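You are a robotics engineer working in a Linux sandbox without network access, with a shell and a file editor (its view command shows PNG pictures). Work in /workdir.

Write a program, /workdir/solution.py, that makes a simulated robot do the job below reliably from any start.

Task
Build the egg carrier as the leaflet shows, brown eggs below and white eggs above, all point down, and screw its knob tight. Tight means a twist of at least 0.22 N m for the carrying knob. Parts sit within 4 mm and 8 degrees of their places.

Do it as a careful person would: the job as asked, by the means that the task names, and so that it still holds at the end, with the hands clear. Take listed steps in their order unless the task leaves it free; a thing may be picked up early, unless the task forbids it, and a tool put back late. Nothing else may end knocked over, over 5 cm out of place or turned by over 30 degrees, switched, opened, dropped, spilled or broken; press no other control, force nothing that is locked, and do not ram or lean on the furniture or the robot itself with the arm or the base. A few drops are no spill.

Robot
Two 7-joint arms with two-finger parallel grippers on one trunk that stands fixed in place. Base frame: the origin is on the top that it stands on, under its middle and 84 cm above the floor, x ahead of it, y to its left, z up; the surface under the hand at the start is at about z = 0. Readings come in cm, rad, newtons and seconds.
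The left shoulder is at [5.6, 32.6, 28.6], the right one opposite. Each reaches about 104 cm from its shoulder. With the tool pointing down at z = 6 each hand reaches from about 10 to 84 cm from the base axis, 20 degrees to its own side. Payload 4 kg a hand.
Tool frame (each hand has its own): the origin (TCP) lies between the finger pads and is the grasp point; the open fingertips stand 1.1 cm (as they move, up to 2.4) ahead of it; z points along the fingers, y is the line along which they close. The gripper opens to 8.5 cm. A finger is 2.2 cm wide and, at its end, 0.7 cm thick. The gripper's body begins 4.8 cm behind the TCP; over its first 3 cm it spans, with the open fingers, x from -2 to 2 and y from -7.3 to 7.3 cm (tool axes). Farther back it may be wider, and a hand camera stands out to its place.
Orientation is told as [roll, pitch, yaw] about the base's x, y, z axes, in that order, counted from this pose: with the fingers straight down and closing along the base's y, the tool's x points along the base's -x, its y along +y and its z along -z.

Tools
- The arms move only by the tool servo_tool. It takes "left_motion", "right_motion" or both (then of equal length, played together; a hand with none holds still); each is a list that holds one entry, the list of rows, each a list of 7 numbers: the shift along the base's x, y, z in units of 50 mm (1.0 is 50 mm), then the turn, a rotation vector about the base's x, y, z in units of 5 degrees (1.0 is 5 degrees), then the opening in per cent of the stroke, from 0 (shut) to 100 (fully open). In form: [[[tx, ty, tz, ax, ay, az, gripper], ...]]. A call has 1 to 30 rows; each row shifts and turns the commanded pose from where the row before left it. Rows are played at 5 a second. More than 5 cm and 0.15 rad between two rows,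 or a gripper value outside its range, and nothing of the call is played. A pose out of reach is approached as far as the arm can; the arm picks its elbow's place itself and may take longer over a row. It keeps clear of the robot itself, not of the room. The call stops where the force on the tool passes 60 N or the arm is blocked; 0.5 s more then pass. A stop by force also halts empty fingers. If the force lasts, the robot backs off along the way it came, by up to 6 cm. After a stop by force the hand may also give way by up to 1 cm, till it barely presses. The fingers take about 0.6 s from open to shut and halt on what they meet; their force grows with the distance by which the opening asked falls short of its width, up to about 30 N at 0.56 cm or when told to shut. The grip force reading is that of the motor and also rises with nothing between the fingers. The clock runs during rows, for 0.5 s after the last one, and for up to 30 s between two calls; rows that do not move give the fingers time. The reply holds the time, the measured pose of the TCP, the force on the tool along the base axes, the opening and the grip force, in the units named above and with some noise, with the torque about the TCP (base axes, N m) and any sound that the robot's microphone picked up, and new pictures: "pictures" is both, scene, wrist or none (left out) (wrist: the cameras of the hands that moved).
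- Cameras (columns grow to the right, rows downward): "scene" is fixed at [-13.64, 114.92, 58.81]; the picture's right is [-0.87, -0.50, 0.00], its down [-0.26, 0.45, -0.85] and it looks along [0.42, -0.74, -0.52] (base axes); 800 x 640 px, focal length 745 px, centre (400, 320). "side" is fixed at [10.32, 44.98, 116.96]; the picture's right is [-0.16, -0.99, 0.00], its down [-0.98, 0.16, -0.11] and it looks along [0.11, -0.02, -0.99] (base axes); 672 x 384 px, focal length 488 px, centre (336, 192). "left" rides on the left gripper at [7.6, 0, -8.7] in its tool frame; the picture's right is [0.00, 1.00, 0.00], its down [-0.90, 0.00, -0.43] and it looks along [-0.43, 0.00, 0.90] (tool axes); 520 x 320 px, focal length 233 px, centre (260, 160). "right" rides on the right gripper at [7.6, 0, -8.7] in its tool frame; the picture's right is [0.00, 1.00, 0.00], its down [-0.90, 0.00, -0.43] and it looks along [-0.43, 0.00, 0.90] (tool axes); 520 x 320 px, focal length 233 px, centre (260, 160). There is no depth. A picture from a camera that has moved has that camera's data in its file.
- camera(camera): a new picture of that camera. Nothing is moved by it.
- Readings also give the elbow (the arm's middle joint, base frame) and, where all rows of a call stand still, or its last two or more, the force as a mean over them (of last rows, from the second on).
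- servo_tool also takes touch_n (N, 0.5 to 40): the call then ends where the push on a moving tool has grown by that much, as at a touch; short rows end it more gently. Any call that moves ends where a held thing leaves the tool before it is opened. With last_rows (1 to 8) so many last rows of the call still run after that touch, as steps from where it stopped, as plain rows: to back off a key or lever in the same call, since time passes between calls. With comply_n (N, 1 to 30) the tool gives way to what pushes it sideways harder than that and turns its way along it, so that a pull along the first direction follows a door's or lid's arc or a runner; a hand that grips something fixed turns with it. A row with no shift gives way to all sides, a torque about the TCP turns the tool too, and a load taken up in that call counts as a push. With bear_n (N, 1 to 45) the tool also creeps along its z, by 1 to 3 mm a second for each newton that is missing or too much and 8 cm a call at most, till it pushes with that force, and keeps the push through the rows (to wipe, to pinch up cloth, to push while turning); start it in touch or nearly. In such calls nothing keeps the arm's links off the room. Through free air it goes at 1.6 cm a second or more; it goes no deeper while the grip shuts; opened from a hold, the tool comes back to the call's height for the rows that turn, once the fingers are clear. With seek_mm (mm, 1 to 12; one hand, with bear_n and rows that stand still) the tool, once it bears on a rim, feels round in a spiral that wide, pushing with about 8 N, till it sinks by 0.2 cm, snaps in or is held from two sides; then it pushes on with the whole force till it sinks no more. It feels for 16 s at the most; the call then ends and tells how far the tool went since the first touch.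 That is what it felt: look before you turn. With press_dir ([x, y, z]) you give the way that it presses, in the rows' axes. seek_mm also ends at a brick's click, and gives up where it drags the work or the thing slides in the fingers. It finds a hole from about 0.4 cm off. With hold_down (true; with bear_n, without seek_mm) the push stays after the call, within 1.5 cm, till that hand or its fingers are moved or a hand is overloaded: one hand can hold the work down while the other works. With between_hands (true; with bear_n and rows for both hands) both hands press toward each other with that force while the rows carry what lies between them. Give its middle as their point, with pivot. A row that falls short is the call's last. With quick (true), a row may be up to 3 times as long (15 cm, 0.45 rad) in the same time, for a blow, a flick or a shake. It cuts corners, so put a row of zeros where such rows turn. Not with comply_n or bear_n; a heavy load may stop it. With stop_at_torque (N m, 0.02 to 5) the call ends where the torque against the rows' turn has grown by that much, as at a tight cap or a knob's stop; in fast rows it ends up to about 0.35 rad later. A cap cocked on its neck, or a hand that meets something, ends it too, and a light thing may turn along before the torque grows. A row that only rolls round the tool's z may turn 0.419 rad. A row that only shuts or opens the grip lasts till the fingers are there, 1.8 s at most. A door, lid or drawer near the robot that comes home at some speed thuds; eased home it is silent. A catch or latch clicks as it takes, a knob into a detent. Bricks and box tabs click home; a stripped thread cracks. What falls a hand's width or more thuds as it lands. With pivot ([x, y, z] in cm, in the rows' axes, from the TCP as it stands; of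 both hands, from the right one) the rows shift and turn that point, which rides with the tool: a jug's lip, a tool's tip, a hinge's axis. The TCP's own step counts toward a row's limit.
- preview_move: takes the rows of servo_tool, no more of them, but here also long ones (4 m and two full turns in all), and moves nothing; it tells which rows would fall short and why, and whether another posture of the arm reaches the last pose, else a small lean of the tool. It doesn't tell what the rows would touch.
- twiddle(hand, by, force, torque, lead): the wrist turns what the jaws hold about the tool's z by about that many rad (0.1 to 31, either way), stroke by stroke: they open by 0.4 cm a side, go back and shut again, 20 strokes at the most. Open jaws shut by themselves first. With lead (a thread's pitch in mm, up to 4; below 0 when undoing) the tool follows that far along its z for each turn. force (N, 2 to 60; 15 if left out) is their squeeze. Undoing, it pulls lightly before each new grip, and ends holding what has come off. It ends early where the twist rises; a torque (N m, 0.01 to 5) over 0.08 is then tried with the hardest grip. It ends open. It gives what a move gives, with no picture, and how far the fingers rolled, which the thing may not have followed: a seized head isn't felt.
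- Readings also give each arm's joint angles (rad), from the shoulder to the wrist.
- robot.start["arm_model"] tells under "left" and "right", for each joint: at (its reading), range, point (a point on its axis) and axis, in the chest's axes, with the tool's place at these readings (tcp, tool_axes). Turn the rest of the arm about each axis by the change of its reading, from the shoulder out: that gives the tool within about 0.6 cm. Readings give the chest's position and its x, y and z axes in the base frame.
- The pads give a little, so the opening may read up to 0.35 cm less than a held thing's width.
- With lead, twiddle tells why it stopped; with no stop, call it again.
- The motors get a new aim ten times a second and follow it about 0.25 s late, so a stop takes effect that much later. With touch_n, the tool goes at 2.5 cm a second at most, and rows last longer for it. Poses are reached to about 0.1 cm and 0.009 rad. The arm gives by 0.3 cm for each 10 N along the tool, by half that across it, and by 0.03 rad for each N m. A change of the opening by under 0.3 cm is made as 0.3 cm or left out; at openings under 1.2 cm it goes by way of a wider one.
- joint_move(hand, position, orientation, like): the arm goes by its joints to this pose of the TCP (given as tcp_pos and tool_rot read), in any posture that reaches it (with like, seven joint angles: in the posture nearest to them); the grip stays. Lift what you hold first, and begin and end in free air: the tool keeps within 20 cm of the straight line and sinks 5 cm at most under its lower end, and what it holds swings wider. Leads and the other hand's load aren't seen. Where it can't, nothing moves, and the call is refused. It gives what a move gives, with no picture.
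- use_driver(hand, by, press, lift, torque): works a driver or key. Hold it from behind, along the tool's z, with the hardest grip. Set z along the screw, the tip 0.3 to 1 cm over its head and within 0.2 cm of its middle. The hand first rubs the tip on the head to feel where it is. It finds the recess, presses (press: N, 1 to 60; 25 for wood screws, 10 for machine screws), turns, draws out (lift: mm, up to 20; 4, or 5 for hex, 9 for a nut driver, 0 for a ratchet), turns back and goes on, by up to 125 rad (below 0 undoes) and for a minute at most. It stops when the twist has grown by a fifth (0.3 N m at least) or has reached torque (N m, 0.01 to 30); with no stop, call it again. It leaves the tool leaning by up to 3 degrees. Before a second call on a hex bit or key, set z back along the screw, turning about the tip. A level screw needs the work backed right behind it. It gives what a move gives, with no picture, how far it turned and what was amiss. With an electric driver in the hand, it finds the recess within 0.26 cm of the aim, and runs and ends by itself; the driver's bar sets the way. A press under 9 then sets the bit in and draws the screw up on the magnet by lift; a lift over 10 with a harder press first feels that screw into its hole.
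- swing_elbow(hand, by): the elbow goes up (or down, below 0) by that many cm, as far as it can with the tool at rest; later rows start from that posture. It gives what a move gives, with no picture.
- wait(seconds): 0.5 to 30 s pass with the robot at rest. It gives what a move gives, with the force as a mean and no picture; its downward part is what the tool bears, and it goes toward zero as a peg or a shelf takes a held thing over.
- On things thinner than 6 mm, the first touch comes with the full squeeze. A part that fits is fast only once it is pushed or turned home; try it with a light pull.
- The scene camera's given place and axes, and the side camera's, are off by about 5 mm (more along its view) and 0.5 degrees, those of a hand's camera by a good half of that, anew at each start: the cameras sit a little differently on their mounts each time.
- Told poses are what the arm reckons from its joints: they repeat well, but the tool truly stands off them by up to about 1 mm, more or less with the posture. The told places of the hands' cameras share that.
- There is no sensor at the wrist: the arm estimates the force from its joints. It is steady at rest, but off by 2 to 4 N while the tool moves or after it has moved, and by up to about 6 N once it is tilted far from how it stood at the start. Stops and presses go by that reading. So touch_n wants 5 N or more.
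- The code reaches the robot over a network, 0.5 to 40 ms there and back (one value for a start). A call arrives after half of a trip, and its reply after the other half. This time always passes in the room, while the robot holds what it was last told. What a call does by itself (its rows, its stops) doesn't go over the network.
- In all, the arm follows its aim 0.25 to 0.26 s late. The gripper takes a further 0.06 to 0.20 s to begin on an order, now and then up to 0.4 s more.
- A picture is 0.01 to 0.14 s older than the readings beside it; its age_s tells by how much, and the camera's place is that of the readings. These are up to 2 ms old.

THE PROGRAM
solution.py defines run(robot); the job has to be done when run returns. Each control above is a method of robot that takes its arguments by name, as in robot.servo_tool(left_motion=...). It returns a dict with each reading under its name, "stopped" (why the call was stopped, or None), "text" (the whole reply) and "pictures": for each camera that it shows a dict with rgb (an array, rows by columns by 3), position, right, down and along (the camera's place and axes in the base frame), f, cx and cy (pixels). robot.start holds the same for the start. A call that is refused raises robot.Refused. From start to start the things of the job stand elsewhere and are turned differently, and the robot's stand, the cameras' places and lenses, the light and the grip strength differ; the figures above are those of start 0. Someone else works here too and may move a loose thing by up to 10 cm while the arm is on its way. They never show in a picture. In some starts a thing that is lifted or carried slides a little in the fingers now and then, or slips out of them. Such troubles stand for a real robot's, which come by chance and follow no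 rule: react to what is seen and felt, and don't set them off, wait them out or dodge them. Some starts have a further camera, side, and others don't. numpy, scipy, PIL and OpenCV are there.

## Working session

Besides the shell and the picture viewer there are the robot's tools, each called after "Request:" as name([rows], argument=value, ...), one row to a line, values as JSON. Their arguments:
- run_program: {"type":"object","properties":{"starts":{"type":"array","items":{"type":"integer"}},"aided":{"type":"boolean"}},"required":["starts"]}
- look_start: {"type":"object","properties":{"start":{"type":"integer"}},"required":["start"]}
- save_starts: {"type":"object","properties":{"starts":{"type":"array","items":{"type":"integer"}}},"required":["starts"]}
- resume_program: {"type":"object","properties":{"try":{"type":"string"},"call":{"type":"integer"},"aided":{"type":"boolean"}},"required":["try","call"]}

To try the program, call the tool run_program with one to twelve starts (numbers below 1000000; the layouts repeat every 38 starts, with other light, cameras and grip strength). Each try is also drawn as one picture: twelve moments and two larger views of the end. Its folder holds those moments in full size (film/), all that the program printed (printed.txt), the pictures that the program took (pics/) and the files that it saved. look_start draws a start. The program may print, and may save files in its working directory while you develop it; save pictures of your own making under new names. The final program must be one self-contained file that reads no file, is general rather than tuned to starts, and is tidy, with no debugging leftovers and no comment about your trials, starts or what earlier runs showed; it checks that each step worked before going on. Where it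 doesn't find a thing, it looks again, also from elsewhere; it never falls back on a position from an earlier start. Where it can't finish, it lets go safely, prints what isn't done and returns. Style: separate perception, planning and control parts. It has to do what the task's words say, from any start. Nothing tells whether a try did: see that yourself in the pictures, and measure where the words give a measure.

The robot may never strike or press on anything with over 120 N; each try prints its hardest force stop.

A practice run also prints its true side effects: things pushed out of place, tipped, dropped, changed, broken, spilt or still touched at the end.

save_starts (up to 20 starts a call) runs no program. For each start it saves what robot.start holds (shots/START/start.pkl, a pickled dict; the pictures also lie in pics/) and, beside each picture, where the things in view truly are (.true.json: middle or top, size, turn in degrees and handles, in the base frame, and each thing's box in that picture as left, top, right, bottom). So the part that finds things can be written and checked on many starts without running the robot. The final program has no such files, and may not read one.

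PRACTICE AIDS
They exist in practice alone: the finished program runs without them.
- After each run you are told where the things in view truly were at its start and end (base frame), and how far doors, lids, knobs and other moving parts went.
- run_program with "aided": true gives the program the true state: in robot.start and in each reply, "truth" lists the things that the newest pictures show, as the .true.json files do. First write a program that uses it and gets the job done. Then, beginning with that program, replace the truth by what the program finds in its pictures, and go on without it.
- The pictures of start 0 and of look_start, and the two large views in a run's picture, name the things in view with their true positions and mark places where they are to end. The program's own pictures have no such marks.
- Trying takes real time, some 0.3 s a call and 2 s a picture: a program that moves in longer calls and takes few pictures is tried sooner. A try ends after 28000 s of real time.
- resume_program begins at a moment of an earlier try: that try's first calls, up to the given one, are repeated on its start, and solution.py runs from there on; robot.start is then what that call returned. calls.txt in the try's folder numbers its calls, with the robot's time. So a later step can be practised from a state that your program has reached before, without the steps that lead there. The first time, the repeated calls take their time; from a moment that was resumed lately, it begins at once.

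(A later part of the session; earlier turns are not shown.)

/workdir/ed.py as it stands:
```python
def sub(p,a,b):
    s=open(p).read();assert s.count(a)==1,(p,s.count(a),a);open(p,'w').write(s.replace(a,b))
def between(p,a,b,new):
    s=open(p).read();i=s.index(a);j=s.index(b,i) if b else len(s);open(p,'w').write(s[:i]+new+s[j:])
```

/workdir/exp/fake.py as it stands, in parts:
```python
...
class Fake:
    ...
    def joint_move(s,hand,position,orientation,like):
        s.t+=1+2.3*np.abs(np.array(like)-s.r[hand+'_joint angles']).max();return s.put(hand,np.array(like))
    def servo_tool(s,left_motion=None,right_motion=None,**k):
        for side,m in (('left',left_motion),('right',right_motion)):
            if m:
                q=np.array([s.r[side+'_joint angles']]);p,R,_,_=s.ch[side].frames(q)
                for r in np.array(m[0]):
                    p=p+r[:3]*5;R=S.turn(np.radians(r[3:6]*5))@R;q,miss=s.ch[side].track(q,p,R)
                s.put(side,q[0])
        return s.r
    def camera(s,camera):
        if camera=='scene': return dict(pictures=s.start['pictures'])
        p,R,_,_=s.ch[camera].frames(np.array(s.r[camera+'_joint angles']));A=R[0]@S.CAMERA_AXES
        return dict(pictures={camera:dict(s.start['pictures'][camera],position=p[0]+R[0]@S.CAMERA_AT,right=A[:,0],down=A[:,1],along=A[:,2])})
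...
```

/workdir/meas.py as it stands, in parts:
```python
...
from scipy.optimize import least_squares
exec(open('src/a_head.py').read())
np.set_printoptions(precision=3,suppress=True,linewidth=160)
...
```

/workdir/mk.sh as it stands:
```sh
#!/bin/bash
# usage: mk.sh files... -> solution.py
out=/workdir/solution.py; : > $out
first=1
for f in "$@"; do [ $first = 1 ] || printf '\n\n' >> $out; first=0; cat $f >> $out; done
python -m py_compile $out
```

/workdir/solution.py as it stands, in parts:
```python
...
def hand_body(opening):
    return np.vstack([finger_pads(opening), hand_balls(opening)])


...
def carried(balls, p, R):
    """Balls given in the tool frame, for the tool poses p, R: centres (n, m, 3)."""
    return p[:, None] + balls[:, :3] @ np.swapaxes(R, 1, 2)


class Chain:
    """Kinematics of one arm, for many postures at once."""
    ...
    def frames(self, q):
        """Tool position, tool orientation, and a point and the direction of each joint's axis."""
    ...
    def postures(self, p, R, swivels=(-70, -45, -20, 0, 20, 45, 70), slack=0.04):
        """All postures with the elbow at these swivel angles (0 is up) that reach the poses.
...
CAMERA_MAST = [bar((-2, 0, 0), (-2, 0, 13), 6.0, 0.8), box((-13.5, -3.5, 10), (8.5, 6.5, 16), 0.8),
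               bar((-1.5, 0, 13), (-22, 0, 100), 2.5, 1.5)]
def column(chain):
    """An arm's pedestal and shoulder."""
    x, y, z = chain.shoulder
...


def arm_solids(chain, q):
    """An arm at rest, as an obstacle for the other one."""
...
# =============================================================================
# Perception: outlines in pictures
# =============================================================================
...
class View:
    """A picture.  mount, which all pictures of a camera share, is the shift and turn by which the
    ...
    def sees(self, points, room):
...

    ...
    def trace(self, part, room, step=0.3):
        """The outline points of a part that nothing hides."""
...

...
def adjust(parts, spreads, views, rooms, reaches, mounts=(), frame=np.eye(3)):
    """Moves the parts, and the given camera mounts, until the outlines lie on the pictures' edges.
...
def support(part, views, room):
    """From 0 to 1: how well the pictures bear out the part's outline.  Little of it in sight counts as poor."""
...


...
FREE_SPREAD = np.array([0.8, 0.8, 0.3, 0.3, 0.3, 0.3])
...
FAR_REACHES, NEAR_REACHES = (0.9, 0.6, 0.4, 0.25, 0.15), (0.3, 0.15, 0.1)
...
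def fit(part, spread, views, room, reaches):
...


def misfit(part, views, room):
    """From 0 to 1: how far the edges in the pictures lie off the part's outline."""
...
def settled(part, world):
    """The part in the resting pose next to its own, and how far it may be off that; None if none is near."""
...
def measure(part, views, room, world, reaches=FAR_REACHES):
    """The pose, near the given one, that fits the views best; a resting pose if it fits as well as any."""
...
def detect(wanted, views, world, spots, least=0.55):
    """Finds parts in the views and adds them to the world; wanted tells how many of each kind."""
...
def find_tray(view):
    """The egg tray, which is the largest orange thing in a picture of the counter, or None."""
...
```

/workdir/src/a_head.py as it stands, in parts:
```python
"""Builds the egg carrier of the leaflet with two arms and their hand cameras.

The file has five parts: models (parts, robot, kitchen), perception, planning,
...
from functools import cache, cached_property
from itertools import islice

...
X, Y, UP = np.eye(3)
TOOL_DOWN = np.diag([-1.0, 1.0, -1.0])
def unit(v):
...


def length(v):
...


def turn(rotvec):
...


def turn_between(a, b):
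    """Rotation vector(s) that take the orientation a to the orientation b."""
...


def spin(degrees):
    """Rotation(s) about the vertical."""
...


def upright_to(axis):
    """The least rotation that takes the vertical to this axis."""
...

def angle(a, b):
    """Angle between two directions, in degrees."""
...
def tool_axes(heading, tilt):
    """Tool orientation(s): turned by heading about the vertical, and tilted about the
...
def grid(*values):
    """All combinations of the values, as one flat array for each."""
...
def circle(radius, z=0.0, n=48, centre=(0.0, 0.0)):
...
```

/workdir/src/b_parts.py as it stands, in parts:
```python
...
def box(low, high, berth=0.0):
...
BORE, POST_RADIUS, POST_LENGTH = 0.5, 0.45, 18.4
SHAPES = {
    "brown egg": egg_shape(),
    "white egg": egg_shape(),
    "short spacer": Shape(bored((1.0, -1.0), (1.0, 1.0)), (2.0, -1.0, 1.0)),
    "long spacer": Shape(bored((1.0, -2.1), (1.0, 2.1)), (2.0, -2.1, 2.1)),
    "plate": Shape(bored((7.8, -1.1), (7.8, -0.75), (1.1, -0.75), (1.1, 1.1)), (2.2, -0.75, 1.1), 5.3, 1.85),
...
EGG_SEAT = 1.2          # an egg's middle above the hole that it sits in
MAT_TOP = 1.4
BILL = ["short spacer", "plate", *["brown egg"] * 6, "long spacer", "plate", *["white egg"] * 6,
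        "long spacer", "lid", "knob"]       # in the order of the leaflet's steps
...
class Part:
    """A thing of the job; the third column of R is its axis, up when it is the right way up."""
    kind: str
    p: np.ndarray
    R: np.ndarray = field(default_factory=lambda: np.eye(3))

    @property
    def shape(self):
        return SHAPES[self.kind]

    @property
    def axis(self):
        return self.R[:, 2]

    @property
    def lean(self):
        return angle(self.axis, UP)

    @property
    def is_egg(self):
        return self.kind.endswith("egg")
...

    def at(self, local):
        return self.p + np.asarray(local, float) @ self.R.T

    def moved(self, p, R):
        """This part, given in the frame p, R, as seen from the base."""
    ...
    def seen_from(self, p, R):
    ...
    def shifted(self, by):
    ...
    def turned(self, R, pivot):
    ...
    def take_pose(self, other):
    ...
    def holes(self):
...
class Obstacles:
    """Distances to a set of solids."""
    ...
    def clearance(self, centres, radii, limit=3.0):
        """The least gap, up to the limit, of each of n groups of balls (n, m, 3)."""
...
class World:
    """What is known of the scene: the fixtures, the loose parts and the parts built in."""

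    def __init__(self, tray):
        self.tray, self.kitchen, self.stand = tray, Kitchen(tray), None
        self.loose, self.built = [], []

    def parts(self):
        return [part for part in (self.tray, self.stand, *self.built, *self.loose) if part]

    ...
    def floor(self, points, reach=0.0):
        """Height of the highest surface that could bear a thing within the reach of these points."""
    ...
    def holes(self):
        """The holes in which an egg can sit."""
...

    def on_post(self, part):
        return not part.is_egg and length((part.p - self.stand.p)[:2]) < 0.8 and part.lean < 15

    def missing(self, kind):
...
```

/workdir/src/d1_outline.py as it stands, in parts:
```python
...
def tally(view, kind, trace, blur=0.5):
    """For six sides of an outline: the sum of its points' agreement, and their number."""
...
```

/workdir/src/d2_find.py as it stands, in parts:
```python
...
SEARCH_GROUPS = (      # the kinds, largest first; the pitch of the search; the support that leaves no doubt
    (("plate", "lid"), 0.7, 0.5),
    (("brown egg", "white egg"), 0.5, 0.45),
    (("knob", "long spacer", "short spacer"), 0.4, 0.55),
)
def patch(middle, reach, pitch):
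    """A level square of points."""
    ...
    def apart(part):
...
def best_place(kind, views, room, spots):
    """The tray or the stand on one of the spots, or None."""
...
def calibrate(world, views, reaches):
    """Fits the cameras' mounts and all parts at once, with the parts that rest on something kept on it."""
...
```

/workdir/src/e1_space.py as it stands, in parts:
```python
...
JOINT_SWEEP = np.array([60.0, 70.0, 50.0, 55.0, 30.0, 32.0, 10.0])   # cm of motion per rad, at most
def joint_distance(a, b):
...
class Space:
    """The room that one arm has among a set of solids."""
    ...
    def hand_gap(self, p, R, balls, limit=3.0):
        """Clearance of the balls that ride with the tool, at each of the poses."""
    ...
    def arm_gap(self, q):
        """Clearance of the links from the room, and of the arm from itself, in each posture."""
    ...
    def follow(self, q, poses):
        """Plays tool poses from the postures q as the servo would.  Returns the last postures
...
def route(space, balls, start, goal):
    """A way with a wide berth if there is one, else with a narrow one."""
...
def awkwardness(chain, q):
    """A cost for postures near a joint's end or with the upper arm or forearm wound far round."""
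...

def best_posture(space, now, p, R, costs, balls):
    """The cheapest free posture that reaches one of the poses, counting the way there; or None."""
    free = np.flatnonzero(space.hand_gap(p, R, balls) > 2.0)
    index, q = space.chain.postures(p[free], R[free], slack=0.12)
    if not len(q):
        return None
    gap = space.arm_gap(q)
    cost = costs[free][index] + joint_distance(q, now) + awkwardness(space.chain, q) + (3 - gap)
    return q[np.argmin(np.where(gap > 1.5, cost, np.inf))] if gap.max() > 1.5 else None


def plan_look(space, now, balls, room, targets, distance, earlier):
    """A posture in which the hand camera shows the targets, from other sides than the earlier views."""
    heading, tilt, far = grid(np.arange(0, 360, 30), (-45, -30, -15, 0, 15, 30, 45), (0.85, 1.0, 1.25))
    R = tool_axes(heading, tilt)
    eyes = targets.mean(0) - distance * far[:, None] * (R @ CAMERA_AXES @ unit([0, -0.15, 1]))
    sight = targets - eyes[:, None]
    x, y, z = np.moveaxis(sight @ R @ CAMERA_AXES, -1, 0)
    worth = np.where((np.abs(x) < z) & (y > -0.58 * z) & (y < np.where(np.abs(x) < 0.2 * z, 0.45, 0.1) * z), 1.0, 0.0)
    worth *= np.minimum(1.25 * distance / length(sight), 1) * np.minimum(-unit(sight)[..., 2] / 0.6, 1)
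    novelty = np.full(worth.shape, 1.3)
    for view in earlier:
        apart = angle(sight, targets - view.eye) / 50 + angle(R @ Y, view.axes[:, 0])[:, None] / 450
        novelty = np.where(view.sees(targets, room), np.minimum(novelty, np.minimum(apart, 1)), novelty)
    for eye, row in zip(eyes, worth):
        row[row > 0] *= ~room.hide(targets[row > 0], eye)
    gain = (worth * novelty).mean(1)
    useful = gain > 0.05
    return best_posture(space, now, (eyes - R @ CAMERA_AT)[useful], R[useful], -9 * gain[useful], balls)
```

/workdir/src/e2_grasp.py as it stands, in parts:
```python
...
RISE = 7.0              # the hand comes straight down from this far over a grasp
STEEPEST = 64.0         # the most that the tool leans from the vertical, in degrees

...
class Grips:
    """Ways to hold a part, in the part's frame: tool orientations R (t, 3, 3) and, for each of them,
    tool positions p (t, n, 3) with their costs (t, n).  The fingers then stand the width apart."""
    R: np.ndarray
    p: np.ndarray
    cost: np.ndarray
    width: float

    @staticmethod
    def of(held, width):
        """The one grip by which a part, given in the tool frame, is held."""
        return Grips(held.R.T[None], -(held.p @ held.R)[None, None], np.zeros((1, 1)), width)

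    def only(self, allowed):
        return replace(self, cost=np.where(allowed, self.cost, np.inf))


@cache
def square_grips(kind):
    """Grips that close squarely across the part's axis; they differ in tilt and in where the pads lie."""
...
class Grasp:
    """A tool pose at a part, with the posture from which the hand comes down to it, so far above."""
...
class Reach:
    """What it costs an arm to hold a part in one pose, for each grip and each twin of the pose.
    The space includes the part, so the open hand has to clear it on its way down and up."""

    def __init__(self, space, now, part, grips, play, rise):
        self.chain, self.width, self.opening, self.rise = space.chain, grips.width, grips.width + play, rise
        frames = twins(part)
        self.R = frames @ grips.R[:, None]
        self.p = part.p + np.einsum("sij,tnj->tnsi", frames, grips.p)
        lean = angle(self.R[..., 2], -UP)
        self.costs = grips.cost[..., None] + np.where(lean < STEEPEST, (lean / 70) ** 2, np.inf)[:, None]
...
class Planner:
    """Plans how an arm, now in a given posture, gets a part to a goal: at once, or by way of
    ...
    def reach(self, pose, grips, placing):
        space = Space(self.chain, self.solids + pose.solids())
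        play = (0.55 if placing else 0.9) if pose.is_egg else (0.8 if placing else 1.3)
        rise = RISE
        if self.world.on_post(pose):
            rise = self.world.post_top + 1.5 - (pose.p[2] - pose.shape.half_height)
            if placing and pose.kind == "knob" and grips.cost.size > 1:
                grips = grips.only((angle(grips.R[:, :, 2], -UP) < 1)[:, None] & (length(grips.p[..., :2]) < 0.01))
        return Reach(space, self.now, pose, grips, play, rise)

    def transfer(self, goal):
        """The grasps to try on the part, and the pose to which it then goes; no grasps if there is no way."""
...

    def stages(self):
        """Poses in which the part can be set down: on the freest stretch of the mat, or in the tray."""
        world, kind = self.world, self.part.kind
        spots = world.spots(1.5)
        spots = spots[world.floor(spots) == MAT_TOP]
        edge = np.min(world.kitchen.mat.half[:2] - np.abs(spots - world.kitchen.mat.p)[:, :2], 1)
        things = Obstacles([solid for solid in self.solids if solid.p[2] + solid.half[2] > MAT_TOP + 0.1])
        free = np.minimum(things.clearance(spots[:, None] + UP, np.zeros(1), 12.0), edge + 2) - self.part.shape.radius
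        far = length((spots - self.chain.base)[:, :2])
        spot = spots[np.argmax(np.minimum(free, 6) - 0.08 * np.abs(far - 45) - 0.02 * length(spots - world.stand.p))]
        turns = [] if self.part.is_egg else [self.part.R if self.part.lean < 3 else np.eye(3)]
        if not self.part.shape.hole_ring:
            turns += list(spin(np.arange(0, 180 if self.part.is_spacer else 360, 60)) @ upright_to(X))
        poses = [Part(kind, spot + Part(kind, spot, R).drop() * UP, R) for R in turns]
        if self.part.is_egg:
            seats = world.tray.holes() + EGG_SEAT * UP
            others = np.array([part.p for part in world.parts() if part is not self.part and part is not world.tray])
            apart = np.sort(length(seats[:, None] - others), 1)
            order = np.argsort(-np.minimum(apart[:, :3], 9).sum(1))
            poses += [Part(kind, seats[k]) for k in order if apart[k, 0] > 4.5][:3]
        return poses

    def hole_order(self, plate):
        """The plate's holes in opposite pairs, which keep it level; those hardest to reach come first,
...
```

View /workdir/start0/pics/000_scene.png

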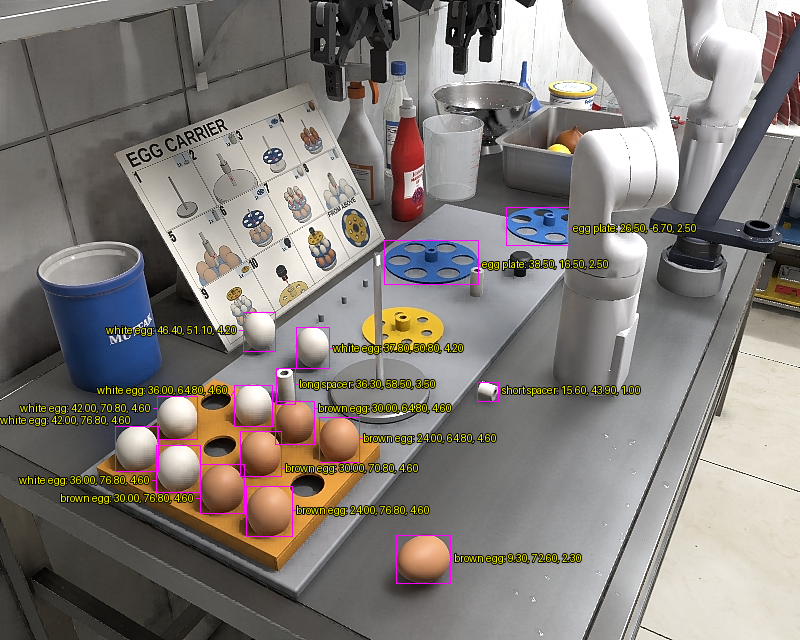

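View /workdir/view/leaf0.png

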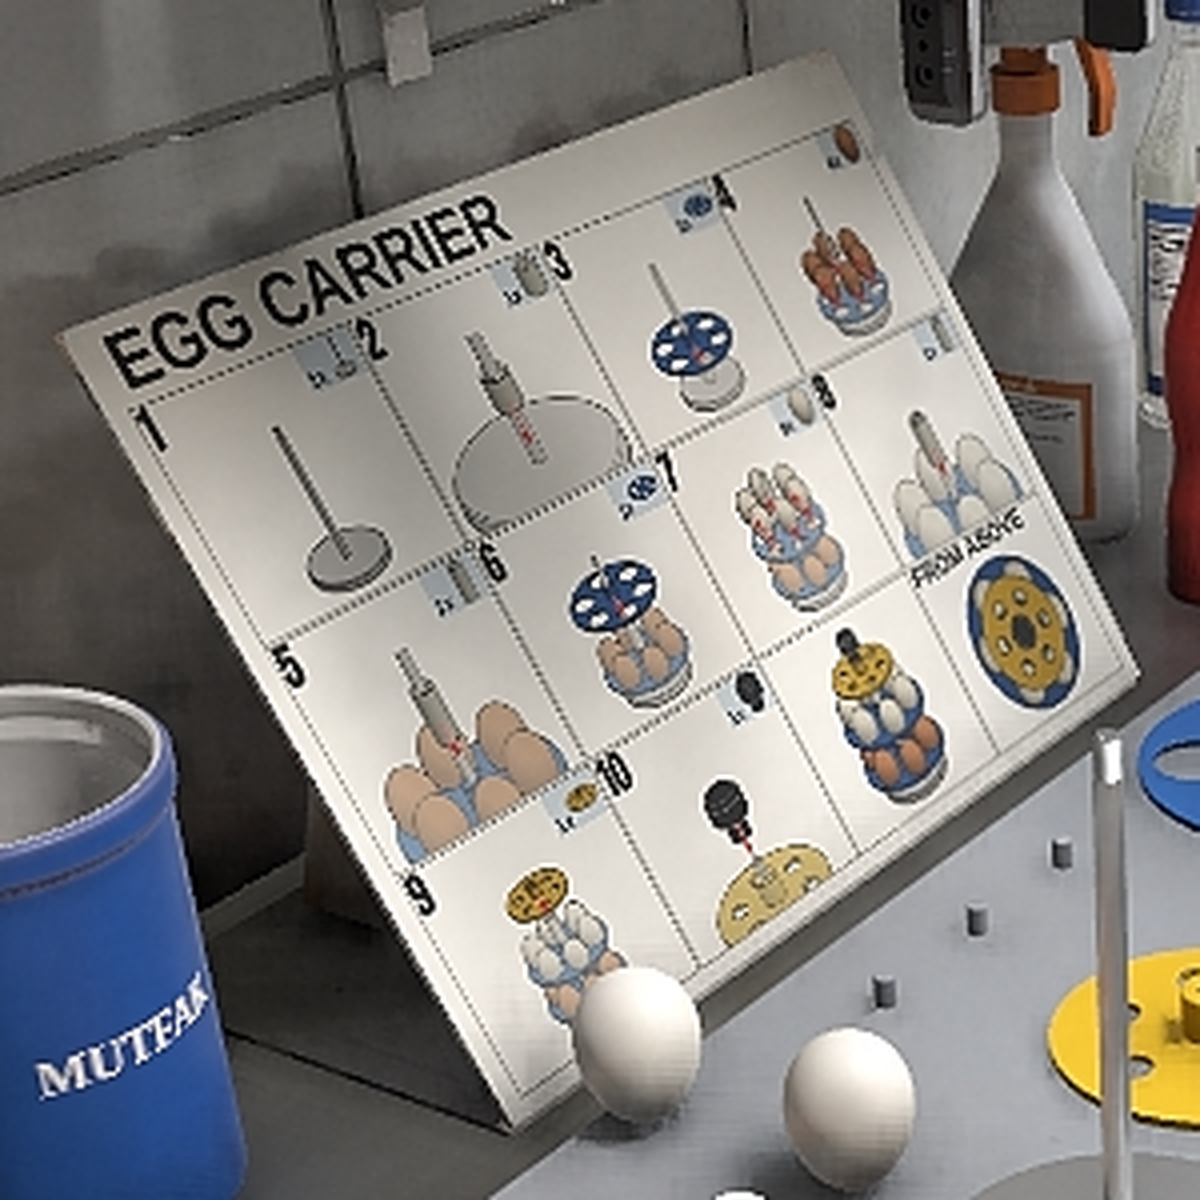

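```bash
cd /workdir && cut -c1-260 runs/011_start76/printed.txt | head -90; echo; head -30 runs/011_start76/calls.txt | cut -c1-200
```

```text
best 0 hand 3.0 arm 3.0 slack 0.46 [ 1.383 -0.55   0.912  2.072  0.43   1.442  2.533]
route 2
jm         t=1.3 p=[33.82  0.93 38.77] err=[-0.053 -0.022 -0.017] [ 0.001 -0.001 -0.001] F=[1.8, -0.7, -1.7] T=[0.09, 0.3, 0.0] w=8.51 g=0.1 stop=None
     JM 1.3 [0.1, -0.08, 0.02, -0.11, 0.02, 0.18, 0.01] 7.8 dq 0.06
jm         t=4.3 p=[ 27.97 -36.02  29.98] err=[-0.03 -0.02 -0.02] [-0.001  0.002 -0.002] F=[0.2, 0.5, 1.0] T=[-0.11, 0.08, 0.08] w=8.51 g=0.1 stop=None
     JM 3.0 [0.5, -0.85, 0.94, 0.82, 0.39, -0.15, 0.22] 38.4 dq 0.0
best 16 hand 1.92 arm 3.0 slack 0.13 [ 0.061  0.391 -0.98   2.311  0.531  0.675 -2.482]
heading 240
route 3
jm         t=6.0 p=[28.08 44.87 45.39] err=[ 0.047  0.032 -0.015] [0.001 0.001 0.   ] F=[-0.6, 1.1, -0.4] T=[-0.06, 0.06, 0.18] w=8.51 g=0.1 stop=None
     JM 6.0 [-0.06, -0.09, 0.08, -0.19, 0.01, 0.29, 0.12] 10.4 dq 0.01
jm         t=8.7 p=[26.25 18.4  25.3 ] err=[-0.053 -0.018  0.046] [-0.001  0.002 -0.003] F=[-0.8, 0.8, -0.7] T=[-0.14, 0.04, -0.08] w=8.51 g=0.1 stop=None
     JM 2.7 [0.28, 0.08, -0.83, 0.57, 0.01, -0.65, 0.23] 33.3 dq 0.01
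jm         t=10.8 p=[23.69 13.03 12.38] err=[-0.01  -0.03  -0.041] [-0.002  0.001 -0.002] F=[-1.9, 2.1, 0.8] T=[-0.23, -0.43, 0.18] w=8.51 g=0.1 stop=None
     JM 2.1 [0.23, 0.45, -0.18, 0.23, 0.52, -0.44, -0.04] 14.2 dq 0.05
grip 5.05  t=12.0 p=[23.7  13.04 12.38] err=[ 0.    -0.02  -0.041] [-0.002  0.001 -0.002] F=[-2.0, 2.0, 0.8] T=[-0.21, -0.44, 0.19] w=5.05 g=0.1 stop=None
go         t=13.1 p=[23.69 13.01  6.34] err=[-0.01  -0.05  -0.081] [-0.001  0.005 -0.001] F=[-0.6, -0.4, 0.1] T=[-0.01, -0.15, 0.14] w=5.05 g=0.1 stop=None
go         t=14.1 p=[23.71 13.07  5.42] err=[ 0.01   0.01  -0.001] [-0.002  0.003 -0.002] F=[-0.7, -0.3, 0.8] T=[0.04, -0.09, 0.19] w=5.05 g=0.0 stop=None
grip 0.00  t=15.4 p=[23.7  13.08  5.41] err=[ 0.     0.02  -0.011] [-0.002  0.001 -0.002] F=[-0.9, -0.3, 1.0] T=[0.06, -0.1, 0.19] w=3.53 g=42.9 stop=None
go         t=17.0 p=[23.69 13.06 12.43] err=[-0.01   0.     0.009] [-0.002  0.001 -0.002] F=[0.4, -0.6, -1.3] T=[-0.07, 0.05, -0.12] w=3.53 g=42.9 stop=None
best 8 hand 1.67 arm 3.0 slack 0.45 [-0.724 -0.029  0.002  1.981  0.     1.19  -2.415]
heading 120
route 2
jm         t=19.9 p=[21.23 11.31 30.75] err=[-0.044  0.005  0.028] [-0.    -0.003 -0.002] F=[0.5, 0.2, -1.4] T=[0.04, 0.14, 0.05] w=3.53 g=42.4 stop=None
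     JM 2.9 [-0.52, -0.56, -0.21, -0.39, -0.65, 0.66, 0.09] 18.5 dq 0.0
jm         t=23.5 p=[26.98 51.47 28.04] err=[-0.02  -0.03   0.019] [ 0.002  0.003 -0.   ] F=[-0.7, 0.4, -1.9] T=[0.01, -0.16, -0.14] w=3.53 g=42.6 stop=None
     JM 3.6 [-0.33, 0.17, 1.11, 0.06, 0.19, -0.12, -0.11] 40.7 dq 0.14
go         t=24.8 p=[27.   51.49 25.5 ] err=[ 0.    -0.01  -0.021] [ 0.     0.003 -0.002] F=[-1.1, 1.0, 1.4] T=[-0.09, 0.09, 0.09] w=3.53 g=42.4 stop=None
enter      t=26.8 p=[27.04 51.52 25.01] err=[0.04  0.02  1.989] [ 0.002  0.003 -0.002] F=[-1.6, 0.3, 3.2] T=[0.03, -0.19, 0.08] w=3.53 g=43.0 stop=stopped in row 7 (left hand): the force on the tool changed by as much as was asked; the commanded pose now lies 
       stopped in row 7 (left hand): the force on the tool changed by as much as was asked; the commanded pose now lies on the row's line, as far along as the tool got
roll       t=33.3 p=[26.81 51.35 24.34] err=[-0.23 -0.17 -0.67] [-0.013 -0.002 -2.359] F=[-4.1, -4.1, 3.1] T=[-0.1, -0.1, -0.01] w=3.53 g=42.9 stop=None
grip 4.50  t=34.9 p=[26.79 51.33 24.33] err=[-0.02 -0.02 -0.01] [ 0.001 -0.001 -0.001] F=[-0.5, -0.2, -0.2] T=[0.04, -0.14, -0.02] w=4.49 g=0.1 stop=None
back       t=37.8 p=[26.97 51.56 24.33] err=[ 0.16  0.21 -0.01] [0.005 0.001 2.368] F=[-1.1, 1.5, -1.3] T=[-0.21, -0.12, 0.08] w=4.49 g=0.0 stop=None
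grip 0.00  t=39.5 p=[27.01 51.57 24.34] err=[0.04 0.01 0.01] [-0.001  0.003 -0.003] F=[-1.2, 1.1, -1.0] T=[-0.04, -0.13, 0.11] w=3.6 g=42.7 stop=None
roll       t=44.7 p=[27.03 51.54 24.3 ] err=[ 0.06 -0.02 -0.03] [ 0.004  0.006 -2.36 ] F=[-1.5, 1.2, 4.7] T=[0.01, -0.37, 0.14] w=3.6 g=42.5 stop=None
grip 4.50  t=46.3 p=[27.03 51.54 24.3 ] err=[0. 0. 0.] [0. 0. 0.] F=[-2.0, -0.2, 0.4] T=[0.06, -0.44, 0.12] w=4.52 g=0.1 stop=None
back       t=49.2 p=[26.99 51.5  24.07] err=[-0.04 -0.04 -0.23] [-0.002 -0.001  2.355] F=[-1.8, 0.2, -1.1] T=[0.0, -0.19, 0.17] w=4.52 g=0.1 stop=None
grip 0.00  t=50.4 p=[27.01 51.54 24.08] err=[0.02 0.04 0.01] [0. 0. 0.] F=[-2.6, 0.7, -0.6] T=[0.06, -0.38, 0.23] w=3.53 g=42.7 stop=None
roll       t=54.4 p=[27.05 51.57 24.03] err=[ 0.06  0.07 -0.04] [ 0.001  0.005 -2.354] F=[-1.5, 1.7, 3.8] T=[-0.12, -0.24, 0.02] w=3.53 g=42.8 stop=None
grip 4.50  t=56.0 p=[27.05 51.58 24.03] err=[0.   0.01 0.  ] [-0.001 -0.001 -0.002] F=[-1.7, 0.9, -0.3] T=[-0.17, -0.23, 0.02] w=4.49 g=0.0 stop=None
back       t=58.9 p=[26.98 51.51 23.76] err=[-0.07 -0.06 -0.27] [ 0.    -0.007  2.354] F=[-1.6, -0.4, -1.2] T=[0.16, -0.36, 0.17] w=4.49 g=0.1 stop=None
grip 0.00  t=60.1 p=[26.99 51.55 23.77] err=[0.01 0.04 0.01] [ 0.     0.    -0.002] F=[-1.6, -0.3, -0.5] T=[-0.01, -0.32, 0.2] w=3.56 g=42.7 stop=None
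roll       t=64.1 p=[27.01 51.56 23.72] err=[ 0.03  0.05 -0.04] [-0.001  0.002 -2.357] F=[-0.2, 1.1, 6.3] T=[-0.17, 0.05, -0.02] w=3.56 g=42.9 stop=None
grip 4.50  t=66.1 p=[27.01 51.56 23.72] err=[0. 0. 0.] [-0.     0.    -0.001] F=[-0.4, 0.9, -0.5] T=[-0.1, -0.06, -0.05] w=4.49 g=0.0 stop=None
back       t=69.1 p=[26.96 51.5  23.43] err=[-0.05 -0.06 -0.29] [ 0.005 -0.003  2.357] F=[-1.2, 1.0, 0.0] T=[-0.1, -0.13, -0.05] w=4.49 g=0.1 stop=None
grip 0.00  t=70.2 p=[26.98 51.55 23.45] err=[0.02 0.05 0.02] [ 0.001 -0.001 -0.   ] F=[-1.0, 3.0, -0.1] T=[-0.18, -0.16, -0.06] w=3.53 g=42.6 stop=None
roll       t=75.4 p=[27.04 51.56 23.42] err=[ 0.08  0.06 -0.01] [-0.002  0.008 -2.355] F=[-0.9, 3.7, 6.3] T=[-0.25, 0.07, 0.06] w=3.53 g=43.4 stop=None
grip 4.50  t=77.2 p=[27.05 51.56 23.42] err=[0.01 0.   0.  ] [ 0.     0.    -0.002] F=[-1.0, 2.0, -0.5] T=[-0.18, -0.01, 0.04] w=4.52 g=0.1 stop=None
back       t=80.2 p=[26.98 51.5  23.14] err=[-0.06 -0.06 -0.28] [-0.003 -0.007  2.351] F=[-0.2, 0.6, -0.2] T=[-0.15, 0.09, 0.05] w=4.52 g=0.1 stop=None
grip 0.00  t=81.3 p=[26.98 51.55 23.14] err=[0.   0.05 0.  ] [0.    0.    0.002] F=[-0.5, 1.8, 0.4] T=[-0.12, -0.03, 0.09] w=3.56 g=43.3 stop=None
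pull       t=82.7 p=[26.98 51.55 23.14] err=[ 0.    0.05 -0.5 ] [0.    0.    0.002] F=[-0.3, 0.7, 0.2] T=[-0.15, 0.01, 0.1] w=3.56 g=43.1 stop=stopped in row 4 (left hand): the force on the tool changed by as much as was asked; the commanded pose now lies on t
       stopped in row 4 (left hand): the force on the tool changed by as much as was asked; the commanded pose now lies on the row's line, as far along as the tool got

1 1.3 s joint_move
2 4.3 s joint_move
3 6.0 s joint_move
4 8.7 s joint_move
5 10.8 s joint_move
6 10.8 s camera
7 12.0 s servo_tool
8 13.1 s servo_tool
9 14.1 s servo_tool
10 14.1 s camera
11 15.4 s servo_tool
12 15.4 s camera
13 17.0 s servo_tool
14 17.0 s camera
15 19.9 s joint_move
16 23.5 s joint_move
17 23.5 s camera
18 24.8 s servo_tool
19 24.9 s camera
20 24.9 s camera
21 26.8 s servo_tool
22 26.8 s camera
23 26.9 s camera
24 33.3 s servo_tool
25 33.3 s camera
26 34.9 s servo_tool
27 37.8 s servo_tool
28 39.5 s servo_tool
29 44.7 s servo_tool
30 44.7 s camera
```

```bash
cd /workdir && cp -r src src_bak1 && cat > src/a_log.py <<'EOF'
import time  # DEV
np.set_printoptions(precision=2, suppress=True, linewidth=200)  # DEV
CLOCK, TRUTH = [0.0, 0, 0], []  # DEV
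def log(*a): print(f'[{CLOCK[1]} p{CLOCK[2]} t{CLOCK[0]:.0f} c{time.process_time():.0f}]', *[round(float(x), 2) if isinstance(x, (float, np.floating)) else x for x in a], file=open('log.txt', 'a'))  # DEV
def tell(part):  # DEV
    near = [t for t in TRUTH if part.kind.split()[-1] in t['name'] and length(part.p - t['centre']) < 3]  # DEV
    t = min(near, key=lambda t: length(part.p - t['centre']), default=None)  # DEV
    yaw = f" yaw {np.degrees(np.arctan2(part.R[1, 0], part.R[0, 0])) % 60:.1f}" if part.shape.hole_ring else ''  # DEV
    return f"{part.kind} {part.p} lean {part.lean:.1f}{yaw}" + (f" (err {part.p - t['centre']} true {t['tilt']}" + (f" yaw {t['yaw'] % 60:.1f})" if yaw else ')') if t else '')  # DEV
EOF
python - <<'EOF'
from ed import *
sub('src/a_head.py','from itertools import islice','from itertools import groupby, islice')
sub('src/a_head.py','''"""Builds the egg carrier of the leaflet with two arms and their hand cameras.
''','''"""Builds the egg carrier of the leaflet with the left arm and its hand camera.
''')
sub('src/b_parts.py','''MAT_TOP = 1.4
''','''EGG_LYING = 112         # degrees by which a lying egg leans
MAT_TOP = 1.4
LOW_LAYER = 7.5         # no loose part reaches higher
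HOLES_HEADING = 90      # the leaflet has a hole of each plate and of the lid in this direction
''')
sub('src/b_parts.py','''    def at(self, local):
''','''    @property
    def hole_turn(self):
        """By how many degrees its holes stand off the leaflet's direction."""
        return (np.degrees(np.arctan2(self.R[1, 0], self.R[0, 0])) - HOLES_HEADING + 30) % 60 - 30

    def at(self, local):
''')
sub('src/b_parts.py','''    def on_post(self, part):
''','''    def next_on_post(self, kind):
        """The pose in which a part comes to lie on the stack."""
        stacked = [part for part in (self.stand, *self.built) if not part.is_egg]
        height = stacked[-1].p[2] + stacked[-1].shape.half_height + SHAPES[kind].half_height
        return Part(kind, self.stand.p * (1, 1, 0) + height * UP, spin(HOLES_HEADING))

    def tier(self):
        """The uppermost plate and what has been built in since."""
        return self.built[max(k for k, part in enumerate(self.built) if part.kind == "plate"):]

    def over_plate(self, part):
        return part.is_egg and any(other.kind == "plate" and length(other.p - part.p) < 6.5 for other in self.built)

    def turn_round_post(self, parts, degrees):
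        for part in parts:
            part.take_pose(part.turned(spin(degrees), self.stand.p))

    def forget(self, part):
        self.loose, self.built = ([other for other in parts if other is not part] for parts in (self.loose, self.built))

    def on_post(self, part):
''')
# postures: several, cheapest first
between('src/e1_space.py','def best_posture','def plan_look','''def good_postures(space, now, p, R, costs, balls, count=4):
    """The cheapest free postures that reach one of the poses, counting the way there."""
    free = np.flatnonzero(space.hand_gap(p, R, balls) > 2.0)
    index, q = space.chain.postures(p[free], R[free], slack=0.12)
    if not len(q):
        return []
    gap = space.arm_gap(q)
    cost = costs[free][index] + joint_distance(q, now) + awkwardness(space.chain, q) + (3 - gap)
    chosen = []
    for posture in q[gap > 1.5][np.argsort(cost[gap > 1.5])]:
        if len(chosen) < count and all(joint_distance(posture, other) > 0.5 for other in chosen):
            chosen.append(posture)
    return chosen


def plan_rest(space, now, balls):
    """Postures in which an arm stands aside, out to its own side."""
    ahead, aside, height, heading = grid((8, 16), (14, 22), (6, 10, 16), np.arange(0, 360, 30))
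    shoulder = space.chain.shoulder
    p = shoulder + np.stack([ahead, np.sign(shoulder[1]) * aside, height], 1)
    return good_postures(space, now, p, tool_axes(heading, 0 * heading), -aside / 4, balls)


''')
sub('src/e1_space.py','''"""A posture in which the hand camera''','''"""Postures in which the hand camera''')
sub('src/e1_space.py','return best_posture(space','return good_postures(space')
sub('src/e2_grasp.py','''        space = Space(self.chain, self.solids + pose.solids())
''','''        space = Space(self.chain, self.solids + ([] if placing else pose.solids()))
''')
sub('src/e2_grasp.py','''        rise = RISE
        if self.world.on_post(pose):
            rise = self.world.post_top + 1.5 - (pose.p[2] - pose.shape.half_height)
''','''        bottom = pose.p[2] - pose.drop()
        rise = max(RISE, LOW_LAYER + 1 - bottom)
        if self.world.on_post(pose):
            rise = self.world.post_top + OVER_POST - bottom
''')
sub('src/e2_grasp.py','''STEEPEST = 64.0 ''','''OVER_POST = 1.5         # and a part that goes on the post from this far over its top
STEEPEST = 64.0 ''')
sub('src/e2_grasp.py','''    The space includes the part, so the open hand has to clear it on its way down and up."""''','''    The hand, opened by the play, has to clear the space on its way down and up."""''')
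between('src/e2_grasp.py','    def stages(self):','        turns = [] if self.part.is_egg','''    def free_spot(self):
        """The freest spot on the mat within easy reach."""
        world = self.world
        spots = world.spots(1.5)
        spots = spots[world.floor(spots) == MAT_TOP]
        edge = np.min(world.kitchen.mat.half[:2] - np.abs(spots - world.kitchen.mat.p)[:, :2], 1)
        things = Obstacles([solid for solid in self.solids if solid.p[2] + solid.half[2] > MAT_TOP + 0.1])
        free = np.minimum(things.clearance(spots[:, None] + UP, np.zeros(1), 12.0), edge + 2) - self.part.shape.radius
        far = length((spots - self.chain.base)[:, :2])
        return spots[np.argmax(np.minimum(free, 6) - 0.08 * np.abs(far - 45) - 0.02 * length(spots - world.stand.p))]

    def stages(self):
        """Poses in which the part can be set down: on the mat, or in the tray."""
        world, kind, spot = self.world, self.part.kind, self.free_spot()
''')
sub('src/e2_grasp.py','''            turns += list(spin(np.arange(0, 180 if self.part.is_spacer else 360, 60)) @ upright_to(X))
''','''            lying = turn(np.radians(EGG_LYING if self.part.is_egg else 90) * Y)
            turns += list(spin(np.arange(0, 180 if self.part.is_spacer else 360, 60)) @ lying)
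''')
sub('src/e2_grasp.py','''    width: float
    opening: float

''','''    width: float
    opening: float

    def following(self, start, end, with_holes=False):
        """This grasp moved along with a part from one pose to another.  A turn about the part's own
        axis counts only where its holes are to be followed."""
        Q = end.R @ start.R.T if with_holes else start.R @ upright_to(end.axis @ start.R) @ start.R.T
        return replace(self, p=end.p + Q @ (self.p - start.p), R=Q @ self.R)

    def near(self, other):
        return length(self.p - other.p) < 0.35 and length(turn_between(self.R, other.R)) < 0.07

''')
EOF
cat > src/d3_track.py <<'EOF'
# =============================================================================
# Perception: keeping track of known parts
# =============================================================================

TRACKING_REACHES = (0.5, 0.3, 0.15, 0.1)
THERE, GONE = 0.42, 0.2     # the presence above which a part counts as seen, and under which as missing


def presence(part, views, room, blur=0.5):
    """From 0 to 1: how much of the outline that should be in sight is there.  One half if little should."""
    agreed, count = sum(tally(view, part.kind, view.trace(part, room), blur) for view in views).sum(-1)
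    return (agreed + 2) / (count + 4)


def locate(part, view, room, world):
    """The part as a single picture shows it next to its known pose, or None if it isn't there."""
    start, spread = settled(part, world, 3) or (part, FREE_SPREAD)
    seen = fit(start, np.minimum(spread, (0.4, 0.4, 0.04, 0.03, 0.03, 0.15)), [view], room, TRACKING_REACHES)
    log('  locate', tell(seen), 'moved', seen.p - part.p, 'presence', presence(seen, [view], room))  # DEV
    return seen if presence(seen, [view], room) > THERE else None


def squeezed(held, square):
    """A part, given in the tool frame, after the fingers have centred it and, if so, set it square."""
    if square:
        across = unit(held.axis * (1, 0, 1))
        held = Part(held.kind, held.p, held.R @ upright_to(across @ held.R))
    return held.shifted(-held.p[1] * Y)


def in_hand(held, p, R, view, room):
    """How the picture shows a held part to lie in the fingers of a tool at p, R; None if it doesn't."""
    part, closing = held.moved(p, R), R @ Y
    along = unit(part.axis - (part.axis @ closing) * closing + 1e-3 * R[:, 2])
    frame = np.stack([np.cross(closing, along), closing, along], 1)
    spread = np.array([0.3, 0.04, 0.3, 0.1 if part.is_egg else 0.02, 0.15, 0.1 if part.is_egg else 0.3])

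    def fitted(start, reaches):
        return adjust([start], [spread], [view], [room], reaches, frame=frame)[0]

    seen = fitted(part, NEAR_REACHES)
    if misfit(seen, [view], room) > 0.35:
        pads = p + R @ (0, 0, 1.2)
        starts = [part.turned(turn(np.radians(swing) * closing), pads) for swing in (0, -15, 15, -35, 35)]
        seen = min([seen] + [fitted(start, FAR_REACHES) for start in starts],
                   key=lambda pose: misfit(pose, [view], room) + 0.002 * angle(pose.axis, part.axis))
    log('  in hand', tell(seen), 'slid', (seen.p - part.p) @ R, np.degrees(turn_between(part.R, seen.R) @ frame), 'presence', presence(seen, [view], room), 'misfit', misfit(seen, [view], room))  # DEV
    return seen.seen_from(p, R) if presence(seen, [view], room) > THERE else None


def turn_on_post(parts, views, rooms):
    """By how many degrees the first part, with the others on it, has turned round the post."""
    spread = np.array([0.04, 0.04, 0.05, 0.04, 0.04, 0.25])
    fits = [adjust([part.turned(spin(start), parts[0].p) for part in parts], [spread], views, rooms, FAR_REACHES)
            for start in (0, -18, 18)]
    misfits = [np.mean([misfit(part, views, room) for part, room in zip(poses, rooms)]) for poses in fits]
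    best = fits[np.argmin(misfits + np.array([0, 0.03, 0.03]))][0]
    log('  on post', tell(best), 'misfits', np.array(misfits))  # DEV
    return (best.hole_turn - parts[0].hole_turn + 30) % 60 - 30


def as_built(goal, views, room):
    """The part as the views show it in or near its place in the carrier, or None if it isn't there."""
    spread = np.array([0.25, 0.25, 0.3, 0.2, 0.2, 0.2] if goal.is_egg else [0.05, 0.05, 0.3, 0.04, 0.04, 0.2])
    seen = fit(goal, spread, views, room, TRACKING_REACHES)
    log('  built', tell(seen), 'off', seen.p - goal.p, 'presence', presence(seen, views, room), len(views))  # DEV
    return seen if presence(seen, views, room) > THERE else None
EOF
cat > src/f_arm.py <<'EOF'
# =============================================================================
# Control: one arm
# =============================================================================

EGG_SQUEEZE = 0.4       # an egg is held by asking for this much less than its width


class Lost(Exception):
    """A part isn't where it was thought to be, or has left the hand, near the given place."""

    def __init__(self, place):
        super().__init__("a part was lost from sight")
        self.place = place


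class Stuck(Exception):
    """The job cannot go on."""


def leg(start, end, step):
    """Tool poses on the straight way from one pose to another, at most step cm apart."""
    (p, R), (next_p, next_R) = start, end
    twist = turn_between(R, next_R)
    rows = int(max(length(next_p - p) / step, length(twist) / min(0.1, 0.15 * step))) + 1
    return [(p + t * (next_p - p), turn(t * twist) @ R) for t in np.arange(1, rows + 1) / rows]


class Arm:
    """One arm: its readings and its moves.  aim is the commanded pose of the tool, asked the commanded
    opening, and held the part in the fingers, in the tool frame."""

    def __init__(self, robot, side):
        self.robot, self.side = robot, side
        self.chain = Chain(robot.start["arm_model"][side], np.array(robot.start["chest position"]))
        self.mount, self.held = np.zeros(6), None
        self._note(robot.start)
        self.asked = self.width

    def _note(self, reply, aim=None):
        """Takes in a reply, and tells whether the tool got to the aim."""
        side = self.side
        CLOCK[:2] = reply["time_s"], CLOCK[1] + (reply is not self.robot.start)  # DEV
        self.q, self.p = np.array(reply[f"{side}_joint angles"]), np.array(reply[f"{side}_tcp_pos"])
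        self.R = Rotation.from_euler("xyz", reply[f"{side}_tool_rot"]).as_matrix() @ TOOL_DOWN
        self.width, self.torque = reply[f"{side}_gripper_width"], np.array(reply[f"{side}_torque"])
        self.stopped = reply.get("stopped")
        there = bool(aim) and not self.stopped and length(self.p - aim[0]) < 0.4 and length(turn_between(self.R, aim[1])) < 0.04
        self.aim = aim if there else (self.p, self.R)
        if not there and reply is not self.robot.start: log('    arm', self.p, aim and self.p - aim[0], 'F', reply[f"{side}_force"], 'T', self.torque, 'w', self.width, '|', str(self.stopped)[:130], '|', ' '.join(l for l in reply['text'].split('\n') if not l.startswith(('left_', 'right_', 'time_s', 'chest', 'stopped')))[:330])  # DEV
        if self.held is not None and not self._holds(self.held):
            log('  SLIPPED', self.p, self.width, self.stopped)  # DEV
            self.held = None
            raise Lost(self.p)
        return there

    def _holds(self, part):
        return self.width > max(self.asked + 0.12, part.shape.grip[0] - 0.5)

    def body(self):
        """The balls of the hand and of what it holds."""
        balls = hand_body(self.width)
        return balls if self.held is None else np.vstack([balls, self.held.balls()])

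    def solids(self):
        return arm_solids(self.chain, self.q)

    def picture(self):
        reply = self.robot.camera(camera=self.side)
        TRUTH[:] = reply.get('truth') or []; CLOCK[1] += 1; CLOCK[2] += 1  # DEV
        return reply["pictures"][self.side]

    def play(self, poses, **options):
        """Moves the tool through the poses, one a row.  Tells whether it got to the last; a call
        that gives way or bears down has no such goal."""
        for first in range(0, len(poses), 30):
            rows, (p, R) = [], self.aim
            for next_p, next_R in poses[first:first + 30]:
                step = np.hstack([(next_p - p) / 5, np.degrees(turn_between(R, next_R)) / 5])
                rows.append([*step.tolist(), float(np.clip(100 * self.asked / 8.5, 0, 100))])
                p, R = next_p, next_R
            reply = self.robot.servo_tool(**{f"{self.side}_motion": [rows]}, **options)
            if not self._note(reply, None if {"comply_n", "bear_n"} & set(options) else (p, R)):
                return False
        return True

    def line(self, p, R=None, step=2.0, **options):
        """Moves the tool straight to a pose, by at most step cm a row."""
        return self.play(leg(self.aim, (p, self.aim[1] if R is None else R), step), **options)

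    def lower(self, drop, slow, step=0.25, touch=7):
        """Goes down by the drop, the last stretch slowly, till it is stopped twice at one height by a
        touch.  Returns how much of the way is left."""
        end, R = self.aim[0] - drop * UP, self.aim[1]
        left = np.inf
        for _ in range(4):
            brake = end + np.clip(self.aim[0][2] - end[2], 0, slow) * UP, R
            if self.play(leg(self.aim, brake, 0.5) + leg(brake, (end, R), step), touch_n=touch):
                return 0.0
            before, left = left, self.p[2] - end[2]
            if before - left < 0.15 or left < 0.1:
                break
        return left

    def seek(self):
        """Feels round on a rim for the hole, and pushes on down into it."""
        self.play([self.aim] * 2, bear_n=8, seek_mm=4, press_dir=[0, 0, -1])

    def fingers(self, opening):
        self.asked = opening
        self.play([self.aim])

    def grip(self, part, width):
        """Shuts the fingers on a part, lightly on an egg.  Tells whether they met it at about that width."""
        self.fingers(width - EGG_SQUEEZE if part.is_egg else 0.0)
        while part.is_egg and self.width < self.asked + 0.22 and self.asked > part.shape.grip[0] - 0.35:
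            self.fingers(self.asked - 0.3)
        return self._holds(part) and self.width < width + 0.4

    def release(self, opening):
        self.held = None
        self.fingers(opening)

    def twiddle(self, by, torque, lead):
        """Turns what lies between the fingers, stroke by stroke.  They end open."""
        self.held = None
        self._note(self.robot.twiddle(hand=self.side, by=by, force=20, torque=torque, lead=lead))
        self.asked = self.width

    def swing(self, q, halvings=2):
        """Goes to a posture by the joints.  Where the robot refuses that, goes there in parts."""
        (p,), (R,), _, _ = self.chain.frames(q)
        try:
            reply = self.robot.joint_move(hand=self.side, position=p.tolist(), like=q.tolist(),
                                          orientation=Rotation.from_matrix(R @ TOOL_DOWN).as_euler("xyz").tolist())
        except self.robot.Refused as refusal:  # DEV
            log('    refused', halvings, self.q, q, str(refusal)[:150])  # DEV
        #KEEP except self.robot.Refused:
            if halvings:
                return self.swing((self.q + q) / 2, halvings - 1) and self.swing(q, halvings - 1)
            way = np.linspace(self.q, q, 3 + int(np.abs(q - self.q) @ JOINT_SWEEP / 3 + np.abs(q - self.q).sum() / 0.12))
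            return self.play(list(zip(*self.chain.frames(way[1:])[:2])))
        return self._note(reply, (p, R))
EOF
cat > src/g_rig.py <<'EOF'
# =============================================================================
# Control: the robot in the scene
# =============================================================================

class Rig:
    """The two arms in the scene: the left one looks and works, the right one stands aside.  views
    are the pictures taken since a part last moved."""

    def __init__(self, robot):
        self.robot = robot
        self.arm, self.idle = Arm(robot, "left"), Arm(robot, "right")
        self.world, self.views = None, []

    def fixtures(self, arm):
        return CAMERA_MAST + (self.idle if arm is self.arm else self.arm).solids()

    def space(self, arm):
        """Where an arm may travel: clear of all that is known, and above all that may lie about."""
        origin = self.world.kitchen.origin
        height = LOW_LAYER if self.world.stand else MAT_TOP + POST_LENGTH + 1.5
        return Space(arm.chain, self.world.solids() + self.fixtures(arm) + [box(origin + (-35, -70, -5), origin + (45, 33, height))])

    def planner(self, part):
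        return Planner(self.world, self.arm.chain, self.arm.q, self.fixtures(self.arm), part)

    def room(self, *without):
        """What may hide the given parts from the hand camera."""
        held = [] if self.arm.held is None else self.arm.held.moved(self.arm.p, self.arm.R).solids()
        return Obstacles(self.world.solids(without) + held)

    def travel(self, postures, arm=None):
        """Takes an arm to the first of the postures that it can get to.  Returns its number, or None."""
        arm = arm or self.arm
        for number, q in enumerate(postures):
            way = route(self.space(arm), arm.body(), arm.q, q)
            if way is not None and all(arm.swing(stop) for stop in way):
                return number
            log('  no way', way and len(way), arm.q, q)  # DEV
        return None

    def rest(self, arm):
        return self.travel(plan_rest(self.space(arm), arm.q, arm.body()), arm) is not None

    def snap(self):
        arm = self.arm
        view = View(arm.picture(), arm.mount, self.fixtures(arm) + arm.solids()[:-2], arm.width)
        self.views = self.views[-23:] + [view]
        return view

    def look_at(self, targets, distance, times=1):
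        """Takes pictures of the target points from about that far, each from a new side."""
        arm, views = self.arm, []
        room = Obstacles(self.world.solids() + self.fixtures(arm) + column(arm.chain))
        for _ in range(times):
            if self.travel(plan_look(self.space(arm), arm.q, arm.body(), room, targets, distance, self.views)) is not None:
                views.append(self.snap())
        return views

    def look_round(self, parts, distance, times):
        """Takes pictures of the parts from several sides."""
        sides = np.vstack([circle(1.0, 0.35, 6), UP])
        points = np.vstack([part.p + (min(part.shape.radius, 5) + 0.3) * sides * (1, 1, 0) + part.drop() * sides * UP for part in parts])
        return self.look_at(points, distance, times)


class Scout:
    """Looks for parts, and keeps the rig's world true to what it sees."""

    def __init__(self, rig):
        self.rig = rig

    def survey(self):
        """Finds the tray, the stand and the loose parts, and learns how the hand camera sits."""
        rig = self.rig
        rig.world = World(self._first_sight())
        rig.rest(rig.idle)
        for _ in range(3):
            self._sweep()
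            if self._find_fixtures():
                break
        else:
            raise Stuck("the tray or the stand wasn't found")
        world = rig.world
        calibrate(world, rig.views, FAR_REACHES)
        rig.look_at(world.stand.at(np.vstack([circle(5.0, 0.6, 6), [(0, 0, 8), (0, 0, 14), (0, 0, 19)]])), 24, 2)
        for group in SEARCH_GROUPS:
            self._search(group)
            calibrate(world, rig.views, (0.4, 0.25, 0.15))
        log('mount', rig.arm.mount * (1, 1, 1, 57, 57, 57), 'missing', [k for k in set(BILL) if world.missing(k)])  # DEV
        for part in world.parts(): log('   ', tell(part), support(part, rig.views, world.room(part)))  # DEV

    def _first_sight(self):
        """Roughly where the tray is, from the pictures at the start or, with the hand moved, from new ones."""
        rig, finds = self.rig, []
        pictures = rig.robot.start["pictures"]
        for aside in (12, -24, 12):
            views = [View(picture, np.zeros(6)) for picture in pictures.values()]
            finds += [(support(tray, [view], Obstacles([])), tray) for view in views for tray in [find_tray(view)] if tray]
            log('tray', [(round(float(s), 2), t.p) for s, t in finds])  # DEV
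            if any(score > 0.3 for score, _ in finds):
                break
            rig.arm.line(rig.arm.p + aside * Y - 3 * X, touch_n=10)
            pictures = rig.robot.camera(camera="scene")["pictures"]
        if not finds:
            raise Stuck("the egg tray wasn't found")
        return max(finds, key=lambda find: find[0])[1]

    def _sweep(self):
        """Looks over the whole counter, there and back."""
        world = self.rig.world
        spots = world.spots(4.0) + 2 * UP
        for middle in (-4, -26, -50, -72, -72, -50, -26, -4):
            self.rig.look_at(spots[np.abs(spots[:, 1] - world.tray.p[1] - middle) < 15], 33)

    def _find_fixtures(self):
        rig, room = self.rig, Obstacles([])
        tray = best_place("tray", rig.views, room, patch(rig.world.tray.p * (1, 1, 0) + MAT_TOP * UP, 5.6, 0.7))
        if tray:
            rig.world = world = World(tray)
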